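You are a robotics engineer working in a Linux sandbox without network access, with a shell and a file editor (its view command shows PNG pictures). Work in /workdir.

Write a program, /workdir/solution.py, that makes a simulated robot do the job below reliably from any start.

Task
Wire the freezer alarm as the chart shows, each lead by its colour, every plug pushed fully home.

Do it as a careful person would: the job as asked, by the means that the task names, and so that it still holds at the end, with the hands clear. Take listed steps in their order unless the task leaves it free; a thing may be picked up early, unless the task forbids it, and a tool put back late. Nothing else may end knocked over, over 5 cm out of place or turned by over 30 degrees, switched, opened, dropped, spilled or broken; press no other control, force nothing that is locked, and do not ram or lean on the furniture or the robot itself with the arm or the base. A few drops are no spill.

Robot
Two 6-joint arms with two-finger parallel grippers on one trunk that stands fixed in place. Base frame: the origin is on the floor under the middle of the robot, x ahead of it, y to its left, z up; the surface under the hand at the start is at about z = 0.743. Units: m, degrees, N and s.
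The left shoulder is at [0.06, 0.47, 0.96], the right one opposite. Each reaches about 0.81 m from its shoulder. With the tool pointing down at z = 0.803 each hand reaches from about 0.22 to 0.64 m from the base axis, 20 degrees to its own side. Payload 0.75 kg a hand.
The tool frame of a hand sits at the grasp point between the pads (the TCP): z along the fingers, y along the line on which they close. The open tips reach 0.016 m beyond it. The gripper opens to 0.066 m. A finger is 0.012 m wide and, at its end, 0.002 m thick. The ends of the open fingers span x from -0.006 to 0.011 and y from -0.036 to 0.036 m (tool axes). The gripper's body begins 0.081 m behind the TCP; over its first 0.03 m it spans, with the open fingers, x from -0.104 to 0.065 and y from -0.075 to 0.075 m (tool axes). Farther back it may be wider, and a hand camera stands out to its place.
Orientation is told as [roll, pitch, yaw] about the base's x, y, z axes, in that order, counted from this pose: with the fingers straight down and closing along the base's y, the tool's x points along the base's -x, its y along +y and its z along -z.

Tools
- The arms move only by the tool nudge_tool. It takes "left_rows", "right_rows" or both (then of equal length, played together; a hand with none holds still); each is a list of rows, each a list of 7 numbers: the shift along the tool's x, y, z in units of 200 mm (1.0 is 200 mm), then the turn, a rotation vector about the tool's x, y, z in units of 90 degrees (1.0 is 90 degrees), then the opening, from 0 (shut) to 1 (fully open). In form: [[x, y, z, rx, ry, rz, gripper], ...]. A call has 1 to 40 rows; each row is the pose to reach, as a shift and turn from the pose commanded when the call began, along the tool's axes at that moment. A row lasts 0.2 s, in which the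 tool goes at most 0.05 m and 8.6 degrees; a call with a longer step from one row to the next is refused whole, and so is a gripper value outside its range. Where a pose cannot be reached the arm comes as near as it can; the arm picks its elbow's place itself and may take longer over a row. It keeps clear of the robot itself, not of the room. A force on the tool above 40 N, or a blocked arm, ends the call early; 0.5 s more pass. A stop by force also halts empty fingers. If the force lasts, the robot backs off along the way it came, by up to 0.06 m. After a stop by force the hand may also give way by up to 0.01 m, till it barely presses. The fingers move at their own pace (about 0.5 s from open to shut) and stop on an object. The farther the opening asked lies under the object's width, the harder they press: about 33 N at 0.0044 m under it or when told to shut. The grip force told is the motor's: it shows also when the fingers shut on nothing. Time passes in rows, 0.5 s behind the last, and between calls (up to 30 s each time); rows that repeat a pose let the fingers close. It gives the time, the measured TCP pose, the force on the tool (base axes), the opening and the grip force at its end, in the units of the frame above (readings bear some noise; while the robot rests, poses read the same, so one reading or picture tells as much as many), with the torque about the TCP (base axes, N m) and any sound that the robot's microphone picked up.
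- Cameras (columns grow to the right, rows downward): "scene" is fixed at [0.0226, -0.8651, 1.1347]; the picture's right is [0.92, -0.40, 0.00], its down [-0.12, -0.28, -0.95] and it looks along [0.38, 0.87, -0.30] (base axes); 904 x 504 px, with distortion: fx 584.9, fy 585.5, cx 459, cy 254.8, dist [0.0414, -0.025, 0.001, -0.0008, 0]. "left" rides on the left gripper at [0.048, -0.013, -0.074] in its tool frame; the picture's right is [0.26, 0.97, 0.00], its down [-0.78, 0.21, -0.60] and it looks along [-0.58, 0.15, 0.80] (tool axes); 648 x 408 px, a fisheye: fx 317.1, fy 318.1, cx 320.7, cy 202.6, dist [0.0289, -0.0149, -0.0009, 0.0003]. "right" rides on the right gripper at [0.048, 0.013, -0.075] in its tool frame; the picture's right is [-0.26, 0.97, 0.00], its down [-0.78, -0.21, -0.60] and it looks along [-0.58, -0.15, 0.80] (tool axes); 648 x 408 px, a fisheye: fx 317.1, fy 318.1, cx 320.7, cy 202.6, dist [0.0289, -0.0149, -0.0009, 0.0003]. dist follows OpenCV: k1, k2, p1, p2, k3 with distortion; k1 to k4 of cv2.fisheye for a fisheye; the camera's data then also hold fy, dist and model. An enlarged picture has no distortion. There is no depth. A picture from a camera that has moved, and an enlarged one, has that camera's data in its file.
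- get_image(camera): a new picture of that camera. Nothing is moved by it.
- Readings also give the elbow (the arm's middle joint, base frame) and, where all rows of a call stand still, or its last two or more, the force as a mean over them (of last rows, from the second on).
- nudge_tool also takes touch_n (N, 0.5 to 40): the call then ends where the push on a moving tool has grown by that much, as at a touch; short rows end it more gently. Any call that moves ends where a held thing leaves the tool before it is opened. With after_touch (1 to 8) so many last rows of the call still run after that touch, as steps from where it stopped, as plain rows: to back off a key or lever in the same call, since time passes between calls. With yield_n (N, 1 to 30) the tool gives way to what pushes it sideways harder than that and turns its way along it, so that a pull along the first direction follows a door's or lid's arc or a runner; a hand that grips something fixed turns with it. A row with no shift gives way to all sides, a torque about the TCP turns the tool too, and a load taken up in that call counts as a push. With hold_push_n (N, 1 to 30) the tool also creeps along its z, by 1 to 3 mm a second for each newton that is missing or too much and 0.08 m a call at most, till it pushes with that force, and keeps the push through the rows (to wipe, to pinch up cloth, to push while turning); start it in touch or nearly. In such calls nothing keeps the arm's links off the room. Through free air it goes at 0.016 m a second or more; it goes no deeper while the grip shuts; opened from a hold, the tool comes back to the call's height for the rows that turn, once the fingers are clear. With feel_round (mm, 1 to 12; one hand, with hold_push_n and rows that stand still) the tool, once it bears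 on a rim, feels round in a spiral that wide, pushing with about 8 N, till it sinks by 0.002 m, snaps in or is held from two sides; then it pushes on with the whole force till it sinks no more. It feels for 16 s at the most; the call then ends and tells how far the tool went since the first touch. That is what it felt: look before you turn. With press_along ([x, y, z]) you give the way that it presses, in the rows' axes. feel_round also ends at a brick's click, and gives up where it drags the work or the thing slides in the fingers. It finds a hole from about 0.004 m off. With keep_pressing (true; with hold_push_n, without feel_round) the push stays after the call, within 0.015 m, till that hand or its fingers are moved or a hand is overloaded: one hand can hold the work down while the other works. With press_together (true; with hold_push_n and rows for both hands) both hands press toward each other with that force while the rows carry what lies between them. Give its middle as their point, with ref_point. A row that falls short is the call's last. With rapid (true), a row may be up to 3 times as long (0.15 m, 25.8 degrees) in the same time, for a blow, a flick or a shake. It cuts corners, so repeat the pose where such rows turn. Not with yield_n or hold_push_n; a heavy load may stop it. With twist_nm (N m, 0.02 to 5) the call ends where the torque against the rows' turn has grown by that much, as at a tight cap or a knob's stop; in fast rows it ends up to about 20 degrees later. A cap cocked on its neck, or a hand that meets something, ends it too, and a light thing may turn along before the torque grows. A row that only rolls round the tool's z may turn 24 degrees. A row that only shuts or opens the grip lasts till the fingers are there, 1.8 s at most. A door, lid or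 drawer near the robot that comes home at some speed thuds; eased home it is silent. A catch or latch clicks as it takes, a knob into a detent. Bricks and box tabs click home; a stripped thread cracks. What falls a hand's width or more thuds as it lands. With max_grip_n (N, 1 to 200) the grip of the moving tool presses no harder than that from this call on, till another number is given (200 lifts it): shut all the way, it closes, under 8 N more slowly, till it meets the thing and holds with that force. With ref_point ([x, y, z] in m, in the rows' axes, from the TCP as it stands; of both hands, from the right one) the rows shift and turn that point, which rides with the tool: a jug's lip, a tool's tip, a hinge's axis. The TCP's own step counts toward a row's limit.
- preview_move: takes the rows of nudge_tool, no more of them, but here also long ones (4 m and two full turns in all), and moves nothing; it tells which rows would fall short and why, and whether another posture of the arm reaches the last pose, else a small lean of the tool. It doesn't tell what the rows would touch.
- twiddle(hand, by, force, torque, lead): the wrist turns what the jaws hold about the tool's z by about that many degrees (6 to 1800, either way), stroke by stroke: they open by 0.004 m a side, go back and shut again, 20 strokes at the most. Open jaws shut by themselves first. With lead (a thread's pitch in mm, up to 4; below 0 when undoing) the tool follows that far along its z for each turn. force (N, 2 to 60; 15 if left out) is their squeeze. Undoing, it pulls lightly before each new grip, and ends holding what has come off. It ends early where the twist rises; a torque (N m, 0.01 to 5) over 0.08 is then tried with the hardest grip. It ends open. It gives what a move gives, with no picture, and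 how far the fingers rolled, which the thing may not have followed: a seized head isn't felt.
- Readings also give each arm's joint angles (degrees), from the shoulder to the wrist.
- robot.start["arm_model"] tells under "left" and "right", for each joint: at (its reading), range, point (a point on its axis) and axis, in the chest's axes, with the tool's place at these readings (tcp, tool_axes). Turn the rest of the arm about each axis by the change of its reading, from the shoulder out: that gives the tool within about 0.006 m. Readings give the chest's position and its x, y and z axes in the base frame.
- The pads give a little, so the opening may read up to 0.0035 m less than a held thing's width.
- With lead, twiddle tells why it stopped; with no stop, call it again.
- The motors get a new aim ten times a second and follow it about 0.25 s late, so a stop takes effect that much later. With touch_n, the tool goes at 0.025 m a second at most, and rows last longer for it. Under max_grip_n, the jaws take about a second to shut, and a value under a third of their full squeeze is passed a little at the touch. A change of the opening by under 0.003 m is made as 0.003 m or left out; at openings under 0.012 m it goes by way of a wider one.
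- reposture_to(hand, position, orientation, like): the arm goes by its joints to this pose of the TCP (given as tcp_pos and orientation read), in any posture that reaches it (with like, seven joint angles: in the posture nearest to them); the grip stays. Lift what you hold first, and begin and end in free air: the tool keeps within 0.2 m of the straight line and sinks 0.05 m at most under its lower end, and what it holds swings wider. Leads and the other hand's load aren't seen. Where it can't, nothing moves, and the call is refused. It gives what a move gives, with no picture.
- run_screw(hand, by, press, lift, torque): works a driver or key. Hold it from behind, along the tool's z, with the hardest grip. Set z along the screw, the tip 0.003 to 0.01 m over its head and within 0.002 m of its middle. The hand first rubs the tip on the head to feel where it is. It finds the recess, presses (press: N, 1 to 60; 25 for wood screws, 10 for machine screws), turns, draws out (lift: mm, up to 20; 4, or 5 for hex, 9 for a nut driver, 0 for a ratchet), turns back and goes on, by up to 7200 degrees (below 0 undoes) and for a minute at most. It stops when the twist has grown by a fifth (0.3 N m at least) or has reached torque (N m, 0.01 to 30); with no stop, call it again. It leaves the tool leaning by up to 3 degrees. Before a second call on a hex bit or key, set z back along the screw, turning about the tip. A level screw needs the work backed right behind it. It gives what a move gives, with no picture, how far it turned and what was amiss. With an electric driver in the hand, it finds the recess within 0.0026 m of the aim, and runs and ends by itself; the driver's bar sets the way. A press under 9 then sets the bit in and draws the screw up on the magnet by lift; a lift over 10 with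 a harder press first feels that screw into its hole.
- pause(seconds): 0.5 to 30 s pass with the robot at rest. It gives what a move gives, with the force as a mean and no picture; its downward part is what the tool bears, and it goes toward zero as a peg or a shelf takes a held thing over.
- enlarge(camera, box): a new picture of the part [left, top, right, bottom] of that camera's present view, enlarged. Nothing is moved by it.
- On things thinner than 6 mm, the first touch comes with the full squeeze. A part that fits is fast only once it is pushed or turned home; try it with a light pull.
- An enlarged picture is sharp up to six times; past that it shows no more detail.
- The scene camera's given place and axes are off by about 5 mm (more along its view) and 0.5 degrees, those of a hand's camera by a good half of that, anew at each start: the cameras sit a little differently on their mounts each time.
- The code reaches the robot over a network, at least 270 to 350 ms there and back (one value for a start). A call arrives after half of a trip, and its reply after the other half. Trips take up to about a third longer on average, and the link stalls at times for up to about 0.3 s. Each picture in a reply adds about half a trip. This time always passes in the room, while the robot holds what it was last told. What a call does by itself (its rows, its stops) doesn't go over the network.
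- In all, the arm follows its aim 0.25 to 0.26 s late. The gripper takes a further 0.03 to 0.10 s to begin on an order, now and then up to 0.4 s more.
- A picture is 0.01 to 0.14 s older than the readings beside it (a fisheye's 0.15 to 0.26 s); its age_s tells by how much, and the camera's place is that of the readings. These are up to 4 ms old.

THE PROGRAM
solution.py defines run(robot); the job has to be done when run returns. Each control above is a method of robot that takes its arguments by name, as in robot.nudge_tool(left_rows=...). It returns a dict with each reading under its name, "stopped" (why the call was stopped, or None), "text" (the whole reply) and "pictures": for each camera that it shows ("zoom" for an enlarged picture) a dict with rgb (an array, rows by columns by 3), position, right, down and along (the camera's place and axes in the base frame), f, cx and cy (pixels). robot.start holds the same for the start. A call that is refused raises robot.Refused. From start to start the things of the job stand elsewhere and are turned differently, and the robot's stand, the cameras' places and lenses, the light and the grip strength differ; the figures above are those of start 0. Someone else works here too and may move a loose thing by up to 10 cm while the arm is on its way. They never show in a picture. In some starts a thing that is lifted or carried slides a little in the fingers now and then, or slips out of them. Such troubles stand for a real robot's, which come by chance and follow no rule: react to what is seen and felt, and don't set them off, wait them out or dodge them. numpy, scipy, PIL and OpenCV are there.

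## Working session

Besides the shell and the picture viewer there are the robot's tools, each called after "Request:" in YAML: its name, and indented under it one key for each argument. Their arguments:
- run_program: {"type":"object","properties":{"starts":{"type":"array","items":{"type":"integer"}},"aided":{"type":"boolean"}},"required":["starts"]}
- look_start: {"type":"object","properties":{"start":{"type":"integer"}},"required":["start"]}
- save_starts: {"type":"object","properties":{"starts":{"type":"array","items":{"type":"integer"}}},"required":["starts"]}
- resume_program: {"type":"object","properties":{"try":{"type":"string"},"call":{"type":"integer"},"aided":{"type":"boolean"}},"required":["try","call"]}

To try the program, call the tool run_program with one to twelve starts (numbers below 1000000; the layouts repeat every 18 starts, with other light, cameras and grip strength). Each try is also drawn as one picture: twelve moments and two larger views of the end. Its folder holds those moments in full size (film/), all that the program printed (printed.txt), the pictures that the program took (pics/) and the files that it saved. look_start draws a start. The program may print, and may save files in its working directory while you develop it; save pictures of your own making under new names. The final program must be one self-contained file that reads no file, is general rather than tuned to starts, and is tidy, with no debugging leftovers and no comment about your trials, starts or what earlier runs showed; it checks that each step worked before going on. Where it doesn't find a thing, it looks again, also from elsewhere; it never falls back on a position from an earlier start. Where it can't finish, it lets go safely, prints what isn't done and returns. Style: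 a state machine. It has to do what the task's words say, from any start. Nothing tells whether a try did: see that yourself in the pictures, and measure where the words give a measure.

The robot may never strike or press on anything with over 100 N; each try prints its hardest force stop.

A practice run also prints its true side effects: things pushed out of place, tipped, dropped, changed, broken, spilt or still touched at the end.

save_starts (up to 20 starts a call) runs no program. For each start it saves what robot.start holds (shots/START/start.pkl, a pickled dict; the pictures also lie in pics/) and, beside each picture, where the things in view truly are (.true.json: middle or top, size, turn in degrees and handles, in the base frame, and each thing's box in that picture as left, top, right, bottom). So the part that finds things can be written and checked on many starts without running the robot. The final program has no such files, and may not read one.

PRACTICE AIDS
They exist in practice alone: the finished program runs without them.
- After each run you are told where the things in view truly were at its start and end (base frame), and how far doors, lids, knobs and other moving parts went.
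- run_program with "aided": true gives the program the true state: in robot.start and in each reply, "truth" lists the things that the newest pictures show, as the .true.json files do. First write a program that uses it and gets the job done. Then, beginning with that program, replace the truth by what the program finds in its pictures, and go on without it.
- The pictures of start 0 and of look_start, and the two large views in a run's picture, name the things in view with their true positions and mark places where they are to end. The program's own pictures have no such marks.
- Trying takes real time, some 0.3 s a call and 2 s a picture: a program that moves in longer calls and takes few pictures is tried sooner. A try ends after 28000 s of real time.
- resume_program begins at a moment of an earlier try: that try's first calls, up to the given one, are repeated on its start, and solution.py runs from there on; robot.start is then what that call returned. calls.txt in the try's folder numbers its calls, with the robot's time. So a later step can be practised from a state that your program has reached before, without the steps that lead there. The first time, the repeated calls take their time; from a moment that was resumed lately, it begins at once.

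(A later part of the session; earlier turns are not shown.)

Request:
run_program:
  starts: [0,17,6,14]
  aided: true

```text
start 0: the program crashed; ended at 1160 s after 781 calls; force stops 0; side effects: none; picture: runs/025_start0/film.png
truly, at the start (base frame, m): green lead middle [0.351, -0.156, 0.746]; green plug middle [0.368, 0.098, 0.749], turned -4.0 degrees; green plug middle [0.334, -0.409, 0.749], turned 176.0 degrees; yellow lead middle [0.437, 0.157, 0.746]; yellow plug middle [0.468, 0.369, 0.749], turned -8.0 degrees; yellow plug middle [0.406, -0.055, 0.749], turned 172.0 degrees; purple lead middle [0.46, -0.188, 0.746]; purple plug middle [0.478, 0.065, 0.749], turned -4.0 degrees; purple plug middle [0.444, -0.441, 0.749], turned 176.0 degrees; orange lead middle [0.351, 0.079, 0.746]; orange plug middle [0.426, 0.373, 0.749], turned -14.0 degrees; orange plug middle [0.276, -0.216, 0.749], turned 166.0 degrees; red lead middle [0.463, -0.021, 0.746]; red plug middle [0.522, 0.224, 0.749], turned -14.0 degrees; red plug middle [0.403, -0.266, 0.749], turned 166.0 degrees
truly, at the end (base frame, m): green lead middle [0.407, -0.049, 0.764]; green plug middle [0.538, 0.071, 0.788], turned -96.0 degrees; green plug middle [0.507, -0.197, 0.788], turned -97.0 degrees; yellow lead middle [0.438, 0.125, 0.766]; yellow plug middle [0.553, 0.201, 0.788], turned -96.0 degrees; yellow plug middle [0.533, 0.027, 0.788], turned -97.0 degrees; purple lead middle [0.4, -0.152, 0.763]; purple plug middle [0.528, -0.018, 0.788], turned 84.0 degrees; purple plug middle [0.496, -0.296, 0.788], turned 84.0 degrees; orange lead middle [0.429, 0.151, 0.763]; orange plug middle [0.568, 0.34, 0.788], turned -96.0 degrees; orange plug middle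 [0.523, -0.063, 0.788], turned -96.0 degrees; red lead middle [0.404, -0.217, 0.765]; red plug middle [0.515, -0.107, 0.788], turned -97.0 degrees; red plug middle [0.483, -0.395, 0.788], turned -97.0 degrees
moved [ 0.31  0.41  0.22 -0.03 -0.02  0.01]
#748 plug purple support 0.70 filled 1.00 moved [ 2.72 -0.03  0.   -0.    0.    0.09]
#748 SEATED the BELL box [ 0.72 -0.03  0.   -0.    0.    0.09]
#748 STATE inspect
#751 STATE check
#752 labels -380 support 1.00 moved [ 0.26  0.31 -0.06 -0.01 -0.01  0.01]
#752 plug red support 0.62 filled 1.00 moved [ 1.95 -0.05  0.   -0.    0.   -0.08]
#752 SEATED the BATTERY box [-0.05 -0.05  0.   -0.    0.   -0.08]
#752 STATE regrip
#758 plug red support 0.98 filled 1.00 moved [ 0.11 -0.29  2.09  0.   -0.37 -1.2 ]
#758 held: tips at [-15.12  -0.03  -5.49] tilt 29.63 width 11.50
#758 labels -380 support 0.97 moved [ 0.4   0.52 -0.23  0.   -0.    0.01]
#758 TIP [ 8.78 -0.01  1.03] was [ 8.79  0.31 -1.34] angles [ 0.09 -0.98]
#758 STATE push
#759   push 2.00 [ 8.91 -0.52  1.02] F 8.43 w 11.50 
#760   push 4.00 [ 8.97 -0.56  0.94] F 11.45 w 11.50 
#761   push 6.00 [ 9.2  -0.8   1.12] F 10.11 w 11.50 
#762   push 8.00 [ 9.17 -0.89  1.08] F 11.05 w 11.50 
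#763   push 10.00 [ 9.14 -0.77  1.32] F 12.90 w 11.50 
#764   push 12.00 [ 9.41 -0.89  1.28] F 15.28 w 11.50 
#765   push 14.00 [ 9.62 -0.75  1.26] F 18.54 w 11.50 
#766   push 16.00 [ 9.85 -0.82  1.24] F 17.94 w 11.50 
#767   push 18.00 [ 9.95 -0.97  1.49] F 16.05 w 11.50 
#768   push 20.00 [10.48 -0.84  1.51] F 20.73 w 11.50 
#769   push 22.00 [11.31 -0.79  1.27] F 20.92 w 11.50 
#770   push 24.00 [11.28 -0.64  1.05] F 28.13 w 11.50 
#771   push 26.00 [12.65 -0.9   1.67] F 21.61 w 11.50 
#772   push 28.00 [12.76 -0.86  1.5 ] F 32.42 w 11.50 
#773   push 30.00 [16.39 -0.6   2.22] F 23.54 w 11.50 
#773 STATE release
#775   TIGHT PATH 2.54
#776 STATE check
#777 labels -380 support 1.00 moved [ 0.43  0.28  0.18 -0.01 -0.01  0.01]
#777 plug red support 0.58 filled 1.00 moved [ 2.72 -0.05  0.   -0.    0.   -0.12]
#777 SEATED the BATTERY box [ 0.72 -0.05  0.   -0.    0.   -0.12]
#777 STATE inspect
#777 STATE finish
All plugs are home.
Traceback (most recent call last):
  File "solution.py", line 1795, in run
    _pickle.dump(_LOG, open('log.pkl', 'wb')); print('real', round(_time.time() - t), 'cpu', round(_time.process_time()))
    ~~~~~~~~~~~~^^^^^^^^^^^^^^^^^^^^^^^^^^^^^
_pickle.PicklingError: Can't pickle <class '<run_path>.Fit'>: import of module '<run_path>' failed

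start 17: the program crashed; ended at 977 s after 651 calls; force stops 0; side effects: none; picture: runs/025_start17/film.png
truly, at the start (base frame, m): green lead middle [0.283, -0.16, 0.747]; green plug middle [0.264, 0.093, 0.751], turned 5.0 degrees; green plug middle [0.304, -0.413, 0.751], turned -175.0 degrees; yellow lead middle [0.356, 0.098, 0.747]; yellow plug middle [0.346, 0.312, 0.751], turned 3.0 degrees; yellow plug middle [0.367, -0.116, 0.751], turned -177.0 degrees; purple lead middle [0.388, -0.033, 0.747]; purple plug middle [0.377, 0.221, 0.751], turned 3.0 degrees; purple plug middle [0.402, -0.286, 0.751], turned -177.0 degrees; orange lead middle [0.286, 0.061, 0.747]; orange plug middle [0.304, 0.364, 0.751], turned 1.0 degrees; orange plug middle [0.275, -0.241, 0.751], turned 175.0 degrees; red lead middle [0.31, -0.019, 0.748]; red plug middle [0.255, 0.226, 0.751], turned 7.0 degrees; red plug middle [0.36, -0.265, 0.751], turned -173.0 degrees; wiring chart middle [0.699, -0.014, 0.926], turned -84.0 degrees
truly, at the end (base frame, m): green lead middle [0.361, -0.056, 0.766]; green plug middle [0.465, 0.089, 0.789], turned -85.0 degrees; green plug middle [0.49, -0.18, 0.789], turned -85.0 degrees; yellow lead middle [0.36, 0.11, 0.765]; yellow plug middle [0.452, 0.218, 0.789], turned -85.0 degrees; yellow plug middle [0.469, 0.044, 0.789], turned -85.0 degrees; purple lead middle [0.395, -0.11, 0.766]; purple plug middle [0.473, -0.001, 0.789], turned -85.0 degrees; purple plug middle [0.499, -0.28, 0.789], turned -85.0 degrees; orange lead middle [0.338, 0.144, 0.762]; orange plug middle [0.439, 0.357, 0.789], turned -84.0 degrees; orange plug middle [0.477, -0.046, 0.789], turned -85.0 degrees; red lead middle [0.382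, -0.246, 0.764]; red plug middle [0.479, -0.091, 0.789], turned -85.0 degrees; red plug middle [0.506, -0.379, 0.789], turned -85.0 degrees
   0.12]
#618 SEATED the WHITE FREEZER box [0.9  0.15 0.   0.   0.   0.12]
#618 STATE inspect
#621 STATE check
#622 labels 90 support 0.92 moved [ 0.39  0.13  0.7  -0.02  0.   -0.01]
#622 plug green support 0.57 filled 1.00 moved [ 2.85  0.1  -0.    0.01 -0.    0.25]
#622 SEATED the alarm's A [ 0.85  0.1  -0.    0.01 -0.    0.25]
#622 STATE inspect
#625 STATE check
#626 labels 45 support 0.91 moved [ 0.13  0.3   0.52 -0.   -0.01  0.  ]
#626 plug yellow support 0.85 filled 1.00 moved [ 3.12  0.14  0.   -0.    0.    0.04]
#626 SEATED the alarm's B [ 1.12  0.14  0.   -0.    0.    0.04]
#626 STATE inspect
#630 STATE check
#631 labels 0 support 0.94 moved [0.01 0.14 0.11 0.02 0.   0.  ]
#631 plug purple support 0.75 filled 1.00 moved [ 2.75  0.09 -0.   -0.   -0.   -0.15]
#631 SEATED the alarm's BELL [ 0.75  0.09 -0.   -0.   -0.   -0.15]
#631 STATE inspect
#634 STATE check
#635 labels -45 support 0.88 moved [ 0.06 -0.01  0.08  0.   -0.   -0.  ]
#635 plug orange support 0.81 filled 1.00 moved [ 2.77  0.09 -0.   -0.   -0.    0.02]
#635 SEATED the alarm's LAMP [ 0.77  0.09 -0.   -0.   -0.    0.02]
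#635 STATE inspect
#638 STATE check
#639 labels -90 support 0.90 moved [ 0.21 -0.01  0.31  0.    0.   -0.  ]
#639 plug red support 0.77 filled 1.00 moved [ 2.92  0.12 -0.    0.   -0.   -0.09]
#639 SEATED the alarm's DC IN [ 0.92  0.12 -0.    0.   -0.   -0.09]
#639 STATE inspect
#642 STATE check
#643 labels -280 support 1.00 moved [ 0.52  0.23  0.54 -0.02 -0.02  0.01]
#643 plug purple support 0.86 filled 1.00 moved [ 2.65 -0.04  0.    0.    0.   -0.37]
#643 SEATED the BELL box [ 0.65 -0.04  0.    0.    0.   -0.37]
#643 STATE inspect
#646 STATE check
#647 labels -380 support 1.00 moved [ 0.45  0.19  0.31  0.02 -0.01  0.  ]
#647 plug red support 0.66 filled 1.00 moved [ 2.5  -0.21  0.   -0.    0.   -0.14]
#647 SEATED the BATTERY box [ 0.5  -0.21  0.   -0.    0.   -0.14]
#647 STATE inspect
#647 STATE finish
All plugs are home.
Traceback (most recent call last):
  File "solution.py", line 1795, in run
    _pickle.dump(_LOG, open('log.pkl', 'wb')); print('real', round(_time.time() - t), 'cpu', round(_time.process_time()))
    ~~~~~~~~~~~~^^^^^^^^^^^^^^^^^^^^^^^^^^^^^
_pickle.PicklingError: Can't pickle <class '<run_path>.Fit'>: import of module '<run_path>' failed

start 6: the program crashed; ended at 1482 s after 975 calls; force stops 0; side effects: none; picture: runs/025_start6/film.png
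truly, at the start (base frame, m): green lead middle [0.452, 0.012, 0.749]; green plug middle [0.449, 0.264, 0.753], turned -1.0 degrees; green plug middle [0.466, -0.239, 0.753], turned 177.0 degrees; yellow lead middle [0.381, 0.135, 0.749]; yellow plug middle [0.385, 0.349, 0.753], turned -6.0 degrees; yellow plug middle [0.388, -0.079, 0.753], turned -178.0 degrees; purple lead middle [0.427, -0.152, 0.751]; purple plug middle [0.497, 0.088, 0.753], turned -26.0 degrees; purple plug middle [0.386, -0.403, 0.753], turned 167.0 degrees; orange lead middle [0.325, 0.169, 0.749]; orange plug middle [0.397, 0.465, 0.753], turned -15.0 degrees; orange plug middle [0.254, -0.126, 0.753], turned 166.0 degrees; red lead middle [0.337, -0.046, 0.75]; red plug middle [0.274, 0.193, 0.753], turned 32.0 degrees; red plug middle [0.354, -0.297, 0.753], turned -178.0 degrees; wiring chart middle [0.77, -0.085, 0.927], turned -95.0 degrees
truly, at the end (base frame, m): green lead middle [0.36, -0.043, 0.758]; green plug middle [0.427, 0.133, 0.753], turned -80.0 degrees; green plug middle [0.505, -0.185, 0.791], turned -93.0 degrees; yellow lead middle [0.402, 0.12, 0.76]; yellow plug middle [0.526, 0.214, 0.791], turned -93.0 degrees; yellow plug middle [0.45, 0.078, 0.754], turned -80.0 degrees; purple lead middle [0.359, -0.128, 0.757]; purple plug middle [0.38, 0.1, 0.753], turned -32.0 degrees; purple plug middle [0.499, -0.285, 0.791], turned -93.0 degrees; orange lead middle [0.402, 0.157, 0.765]; orange plug middle [0.533, 0.354, 0.791], turned -93.0 degrees; orange plug middle [0.512, -0.05, 0.791], turned -93.0 degrees; red lead middle [0.389, -0.231, 0.767]; red plug middle [0.507, -0.095, 0.791], turned -94.0 degrees; red plug middle [0.492, -0.385, 0.791], turned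 -94.0 degrees; wiring chart middle [0.77, -0.085, 0.927], turned -95.0 degrees
 [-105.5   50.5] 20.00 -> the alarm's B left tilt 30.00 roll 0.00 along -13.48 cost 7.86 
#920 STATE grasp
#924 plug yellow support 0.94 filled 1.00 moved [-0.41 -0.66 -0.78 -0.    1.82 -1.64]
#926 plug yellow support 0.91 filled 1.00 moved [ 0.05 -0.47  0.05  0.   -0.34 -0.1 ]
#927   descend 13 [ 0.29 -0.08  0.22 -0.21  0.55 -0.17] plug z -0.37
#928   descend 6 [-1.14  0.64  1.12 -0.25  0.63 -0.27] plug z -0.37
#929   descend 0 [ 0.32 -0.08  0.25 -0.26  0.63 -0.1 ] plug z -0.37
#932 plug yellow support 0.94 filled 1.00 moved [ 2.13  0.43 -0.33  0.   -0.37  0.1 ]
#932 held: tips at [-14.13  -0.4   -3.08] tilt 29.63 width 11.50
#932 STATE carry
#937 plug yellow support 0.89 filled 1.00 moved [-1.85 -0.    0.83  0.    1.21  0.32]
#937 held: tips at [-12.19   0.07  -4.16] tilt 30.84 width 11.50
carry: too little of the thing is in view
#937 STATE recover
#937 STATE lay_down
#943 STATE scan
#952 yellow (-80,82) 28deg s1.09;
#952 green (-144,150) 60deg s1.16;
#952 purple (-153,97) 68deg s1.13;
#952 STATE choose
#952 JOB green [-144.  150.] 60.00 -> the alarm's A left tilt 30.00 roll 0.00 along -13.48 cost 16.70 
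#952 STATE grasp
#956 plug green support 0.81 filled 1.00 moved [ 2.61 -0.81 -3.34  0.    0.05 -3.02]
#958 plug green support 0.62 filled 1.00 moved [-2.64 -0.22  2.05 -0.    1.59  0.51]
#959   descend 13 [ 0.48  0.21  1.03 -0.32 -0.25  0.27] plug z -0.89
#960   descend 6 [-0.5  -0.3  -0.56  0.09  0.13  0.25] plug z -0.89
#961   descend 0 [ 0.27 -0.48 -3.23  0.33  0.12  0.33] plug z -0.89
#964 plug green support 0.97 filled 0.99 moved [ 3.89  0.55 -3.41  0.   -1.7   0.63]
#964 held: tips at [-15.87  -0.38   0.39] tilt 28.29 width 11.20
#964 STATE carry
#969 plug green support 0.95 filled 0.96 moved [ 0.92  0.17 -0.15  0.   -1.47 -0.55]
#969 held: tips at [-16.76  -0.33   0.96] tilt 26.83 width 11.20
carry: too little of the thing is in view
#969 STATE recover
#969 STATE lay_down
#975 STATE scan
DEV LIMIT
Traceback (most recent call last):
  File "solution.py", line 1795, in run
    _pickle.dump(_LOG, open('log.pkl', 'wb')); print('real', round(_time.time() - t), 'cpu', round(_time.process_time()))
    ~~~~~~~~~~~~^^^^^^^^^^^^^^^^^^^^^^^^^^^^^
_pickle.PicklingError: Can't pickle <class '<run_path>.Fit'>: import of module '<run_path>' failed

start 14: the program crashed; ended at 1224 s after 801 calls; force stops 0; side effects: none; picture: runs/025_start14/film.png
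truly, at the start (base frame, m): green lead middle [0.289, -0.192, 0.735]; green plug middle [0.302, 0.061, 0.738], turned -3.0 degrees; green plug middle [0.278, -0.446, 0.738], turned 177.0 degrees; yellow lead middle [0.357, -0.081, 0.735]; yellow plug middle [0.34, 0.132, 0.738], turned 5.0 degrees; yellow plug middle [0.375, -0.294, 0.738], turned -177.0 degrees; purple lead middle [0.413, -0.296, 0.735]; purple plug middle [0.464, -0.048, 0.738], turned -10.0 degrees; purple plug middle [0.364, -0.546, 0.738], turned 169.0 degrees; orange lead middle [0.345, -0.028, 0.735]; orange plug middle [0.431, 0.261, 0.738], turned -16.0 degrees; orange plug middle [0.261, -0.318, 0.738], turned 166.0 degrees; red lead middle [0.355, -0.292, 0.735]; red plug middle [0.485, -0.098, 0.744], turned -59.0 degrees; red plug middle [0.317, -0.534, 0.738], turned 176.0 degrees; wiring chart middle [0.738, -0.061, 0.913], turned -87.0 degrees
truly, at the end (base frame, m): green lead middle [0.372, -0.186, 0.751]; green plug middle [0.497, -0.058, 0.777], turned -94.0 degrees; green plug middle [0.479, -0.328, 0.777], turned -94.0 degrees; yellow lead middle [0.44, -0.067, 0.756]; yellow plug middle [0.505, 0.071, 0.777], turned -93.0 degrees; yellow plug middle [0.494, -0.104, 0.777], turned 87.0 degrees; purple lead middle [0.399, -0.26, 0.756]; purple plug middle [0.491, -0.148, 0.777], turned -94.0 degrees; purple plug middle [0.472, -0.428, 0.777], turned -94.0 degrees; orange lead middle [0.382, 0.022, 0.748]; orange plug middle [0.514, 0.211, 0.777], turned -94.0 degrees; orange plug middle [0.488, -0.193, 0.777], turned -94.0 degrees; red lead middle [0.417, -0.321, 0.768]; red plug middle [0.482, -0.238, 0.777], turned -95.0 degrees; red plug middle [0.463, -0.526,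 0.777], turned -98.0 degrees
   -0.09]
#765 STATE inspect
#768 STATE check
#769 labels -280 support 0.98 moved [ 0.26  0.32  0.09 -0.05 -0.01  0.01]
#769 plug purple support 0.72 filled 1.00 moved [ 2.16 -0.19  0.    0.    0.   -0.03]
#769 SEATED the BELL box [ 0.16 -0.19  0.    0.    0.   -0.03]
#769 STATE regrip
#775 plug purple support 1.00 filled 1.00 moved [-0.87 -0.16  0.75  0.    0.46 -0.91]
#775 held: tips at [-14.07  -0.06  -4.36] tilt 30.46 width 11.60
#775 labels -280 support 1.00 moved [ 0.15  0.14 -0.01 -0.02 -0.01 -0.01]
#775 TIP [12.91  0.12  0.84] was [13.68  0.09  0.01] angles [-0.08 -0.76]
#775 STATE push
#776   push 2.00 [13.18 -0.08  0.39] F 8.52 w 11.60 
#777   push 4.00 [13.27 -0.12  0.34] F 11.07 w 11.60 
#778   push 6.00 [13.36 -0.25  0.52] F 10.83 w 11.60 
#779   push 8.00 [13.35 -0.21  0.77] F 9.62 w 11.60 
#780   push 10.00 [13.52  0.08  0.58] F 12.36 w 11.60 
#781   push 12.00 [13.72  0.02  0.43] F 14.47 w 11.60 
#782   push 14.00 [13.93  0.01  0.39] F 17.12 w 11.60 
#783   push 16.00 [14.04 -0.24  0.29] F 19.39 w 11.60 
#784   push 18.00 [14.35 -0.26  0.49] F 19.08 w 11.60 
#785   push 20.00 [15.08 -0.27  0.78] F 19.28 w 11.60 
#786   push 22.00 [15.39 -0.05  0.74] F 26.93 w 11.60 
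#787   push 24.00 [17.1   0.04  0.84] F 21.62 w 11.60 
#788   push 24.00 [17.21  0.1   0.85] F 28.93 w 11.60 
#789   push 26.00 [20.17  0.09  1.13] F 19.73 w 11.60 
#789 STATE release
#792 STATE check
#793 labels -280 support 0.99 moved [ 0.11  0.05 -0.03 -0.03 -0.01  0.01]
#793 plug purple support 0.60 filled 1.00 moved [ 2.83 -0.25  0.   -0.    0.    0.37]
#793 SEATED the BELL box [ 0.83 -0.25  0.   -0.    0.    0.37]
#793 STATE inspect
#796 STATE check
#797 labels -380 support 0.99 moved [ 0.29 -0.44  0.5  -0.08 -0.01  0.03]
#797 plug red support 0.52 filled 1.00 moved [ 2.33 -0.01  0.    0.    0.   -3.94]
#797 SEATED the BATTERY box [ 0.33 -0.01  0.    0.    0.   -3.94]
#797 STATE inspect
#797 STATE finish
All plugs are home.
Traceback (most recent call last):
  File "solution.py", line 1795, in run
    _pickle.dump(_LOG, open('log.pkl', 'wb')); print('real', round(_time.time() - t), 'cpu', round(_time.process_time()))
    ~~~~~~~~~~~~^^^^^^^^^^^^^^^^^^^^^^^^^^^^^
_pickle.PicklingError: Can't pickle <class '<run_path>.Fit'>: import of module '<run_path>' failed
```

```bash
cd /workdir; ls; ls src runs | head -80; cat src/hook.py; cat src/build.py; cat summ.py
```

```text
bak
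dev
mont.py
pics
runs
sheet.py
shots
solution.py
src
start0
summ.py
tmp
runs:
002_start0
003_start0
004_start0
005_start16
006_start0
007_start0
008_start0
009_start0
010_start0
011_start0
012_start0
013_start0
013_start1
013_start2
013_start3
013_start4
013_start5
014_start0
015_start1
015_start12
015_start14
015_start17
015_start6
015_start7
016_start0
016_start17
017_start0
018_start0
019_start0
020_start0
021_start0
022_start0
023_start0
024_start0
025_start0
025_start14
025_start17
025_start6

src:
build.py
e1.py
e2.py
e3.py
ed.py
glyphs.txt
hook.py
mk_t.py
off.py
res.py
s1_geometry.py
s2_model.py
s3_vision.py
s4_arm.py
s5_planning.py
s6_wiring.py
sol.py
t1.py
t10.py
t11.py
t12.py
t13.py
t2.py
t3.py
t4.py
t5.py
t6.py
t7.py
t8.py
t9.py
x1.py


# ---- development aids ----
import pickle as _pickle, time as _time, os as _os, traceback as _tb
np.set_printoptions(precision=2, suppress=True, linewidth=220)
_LOG = []; _CALLS = [0]; _OUT = ['.']
def note(*a):
    print(f"#{_CALLS[0]}", *[f"{x:.2f}" if isinstance(x, (float, np.floating)) else x for x in a], flush=True)
def note_reply(arm, r):
    extra = [l for l in r['text'].split('\n') if not l.startswith(('left_', 'right_', 'chest', 'time_s', 'stops so')) and 'joints allow' not in l]
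    if extra: note('  reply', extra)
_RESTORE = None; _LIMIT = [950]
def _plain(x):
    if isinstance(x, Socket): return ('S', SOCKETS.index(x))
    if isinstance(x, Arm): return ('A', x.side)
    if isinstance(x, (Job, Plug)): return ('O', type(x).__name__, _plain(vars(x)))
    if isinstance(x, dict): return ('D', isinstance(x, Counter), [(_plain(k), _plain(v)) for k, v in x.items()])
    if isinstance(x, (list, set)): return ('L', isinstance(x, set), [_plain(v) for v in x])
    if isinstance(x, np.ndarray): return ('N', x.shape, x.ravel().tolist())
    return ('V', x.item() if isinstance(x, np.generic) else x)
def _rich(x, w):
    k = x[0]
    if k == 'S': return SOCKETS[x[1]]
    if k == 'A': return w.arms[x[1] < 0]
    if k == 'O': return globals()[x[1]](**_rich(x[2], w))
    if k == 'D': return (Counter if x[1] else dict)({_rich(a, w): _rich(b, w) for a, b in x[2]})
    if k == 'L': return (set if x[1] else list)(_rich(v, w) for v in x[2])
    if k == 'N': return np.array(x[2]).reshape(x[1])
    return x[1]
def note_state(w, state):
    note('STATE', state.__name__)
    _LOG.append(dict(kind='state', call=_CALLS[0], state=state.__name__, w=_plain({k: v for k, v in vars(w).items() if k not in ('robot', 'arms', 'views')}),
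                     arms=[_plain({k: v for k, v in vars(a).items() if k not in ('robot', 'lens', 'linkage')}) for a in w.arms]))
    if _CALLS[0] > _LIMIT[0] and state.__name__ == 'scan': raise _Enough()
class _Enough(Exception): pass
def restore(w, e=None):
    e = e or _RESTORE
    if e is None: return None
    vars(w).update(_rich(e['w'], w)); _CALLS[0] = e['call']
    for a, s in zip(w.arms, e['arms']): vars(a).update(_rich(s, w))
    return getattr(w, e['state'])
def keep(arm, p):
    _LOG.append(dict(kind='picture', call=_CALLS[0], arm=arm.name, pose=p.pose, mount=arm.mount, width=arm.width, gains=arm.gains, joints=arm.joints, board=arm.board))
def draw(o, pose):
    targets = o.locate(pose, 2.5)[1]
    im = np.ascontiguousarray((255 * (np.clip(o.picture.rgb, 0, 255) / 255) ** .75).astype(np.uint8)[..., ::-1])
    im[cv2.Canny(np.uint8(o.picture.free * 255), 50, 100) > 0] = (255, 120, 0)
    for pts, c in ((o.edges(pose)[1], (255, 255, 0)), (targets, (255, 0, 255))):
        for u, v in pts: cv2.circle(im, (int(np.clip(u, -9, 2000) * 8), int(np.clip(v, -9, 2000) * 8)), 5, c, -1, cv2.LINE_AA, 3)
    cv2.imwrite(f'{_OUT[0]}/fit_{_CALLS[0]:04d}_{type(o).__name__[0]}.jpg', im)
def save_image(tag, im): cv2.imwrite(f'{_OUT[0]}/fit_{_CALLS[0]:04d}_{tag}.jpg', np.clip(im, 0, 255).astype(np.uint8))
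def note_job(j):
    g = j.grip
    note('JOB', j.plug.colour, j.plug.middle[:2], heading(j.plug.pose), '->', j.socket, j.arm.name, 'tilt', np.degrees(np.arcsin(g[0, 2])), 'roll', np.degrees(np.arcsin(g[2, 1])), 'along', apply(g, (0, 0, 13))[0], 'cost', float(j.cost), '' if j.spot is None else f'SPOT {j.spot[:2, 3]} {heading(j.spot):.0f}')
def note_path(arm, poses):
    if not arm.sightings: return
    c = min(clearance(arm, arm.true_pose(arm.linkage.solve(p), arm.errors)) for p in poses)
    if c < 4: note('  TIGHT PATH', c)
def draw_table(w):
    ims = []
    for v in w.views[-4:]:
        im = np.ascontiguousarray(np.clip(v.shown, 0, 255).astype(np.uint8)[..., ::-1])
        for ps in w.plugs.values():
            for p in ps:
                cv2.polylines(im, [np.int32(apply(p.pose, [(-32, -11, 0), (2, -11, 0), (20, 0, 0), (2, 11, 0), (-32, 11, 0)])[:, :2] - v.CORNER)], False, (255, 255, 255), 1)
        ims.append(np.ascontiguousarray(im.swapaxes(0, 1)[::-1, ::-1]))
    save_image('table', np.vstack(ims))
    W = np.array([(i.max(2) > 0) / (50 + np.linalg.norm(v.CELLS[..., :2] - v.eye[:2], axis=2).T[::-1, ::-1]) for i, v in zip(ims, w.views[-4:])])
    W = np.array([cv2.erode(x, np.ones((7, 7))) for x in W]).argmax(0)
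    save_image('map', np.take_along_axis(np.array(ims), W[None, ..., None], 0)[0])
def _first():
    s = _RESTORE['start']
    for p in s['pictures'].values(): p['rgb'] = np.full(p['rgb'], 128, np.uint8)
    return s
class _Spy:
    def __init__(s, robot): s._r = robot; s.start = robot.start if _RESTORE is None else _first(); s.Refused = robot.Refused; _LOG.append(dict(kind='start', call=0, reply=s.start))
    def __getattr__(s, n):
        def f(**k):
            r = getattr(s._r, n)(**k); _CALLS[0] += 1; _LOG.append(dict(kind=n, call=_CALLS[0], args=k, reply=r)); return r
        return f
if 'run' in globals():
    _run = run
    def run(robot):
        t = _time.time()
        try: _run(_Spy(robot))
        except _Enough: print('DEV LIMIT')
        except Exception: print(_tb.format_exc()); raise
        finally:
            _pickle.dump(_LOG, open('log.pkl', 'wb')); print('real', round(_time.time() - t), 'cpu', round(_time.process_time()))
import sys,glob,re
def source(dev=True,extra=None):
    s=''.join(open(f).read() for f in sorted(glob.glob('/workdir/src/s[0-9]_*.py')))
    if extra: s+=open(extra).read()
    if dev: return s+open('/workdir/src/hook.py').read()
    return ''.join(l for l in s.splitlines(True) if not l.rstrip().endswith('# DEV')).rstrip()+'\n'
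if __name__=='__main__':
    a=sys.argv[1:]; open('/workdir/src/sol.py','w').write(source())
    open('/workdir/solution.py','w').write(source(a[:1]!=['final'],a[0] if a and a[0]!='final' else None))
import sys,re,glob
def summ(d,lo=0,hi=1e9):
    out=[];cur=None;st='';tip='';push='';snap='';first=False
    sq=lambda s:re.sub(r'\s+',' ',s).replace('[ ','[').replace(' ]',']')
    for l in open(d+'/printed.txt'):
        l=l.rstrip(); m=re.match(r'#(\d+) +(.*)',l)
        if not m:
            if not l.startswith('The ') and out: out[-1][1]+=' !!'+l[:105]
            elif not l.startswith('The '): print(l)
            continue
        n,t=int(m[1]),re.sub(r'(\d\.\d)\d',r'\1',sq(m[2]))
        if t.startswith('JOB'): out.append([n,re.sub(r'\.\d*','',t[4:]).replace('the ','')]); first=True
        elif t.startswith('STATE'):
            if st=='push' and out: out[-1][1]+=f' | in{tip}{snap} {push}'; snap=push=''
            st=t[6:]
            if st in('inspect',): out.append([n,st])
            if st in('regrip',): out[-1][1]+=' REGRIP'
        elif t.startswith('TIP'): tip=t[4:t.index(']')+1]
        elif t.startswith('push'):
            push=t[5:t.index(' w ')]
            if 'snap' in t: snap=' snap@'+t.split('[')[1].split()[0]
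        elif t.startswith('held') and first: out[-1][1]+=' | held '+t[14:].replace('width','w').replace('tilt ','t'); first=False
        elif t.startswith('SEATED'): v=t[t.index('[')+1:-1].split(); out[-1][1]+=f' S#{n}({v[0]},{v[2]},p{v[4]})'
        elif ('leant' in t or 'TIGHT' in t) and out: out[-1][1]+=f' !!#{n}'+t[:60]
    for n,t in out:
        if lo<=n<=hi: print(f'#{n}',t)
for d in sorted(glob.glob(f'/workdir/runs/{sys.argv[1]}')): print('==',d); summ(d,*map(int,sys.argv[2:]))
```

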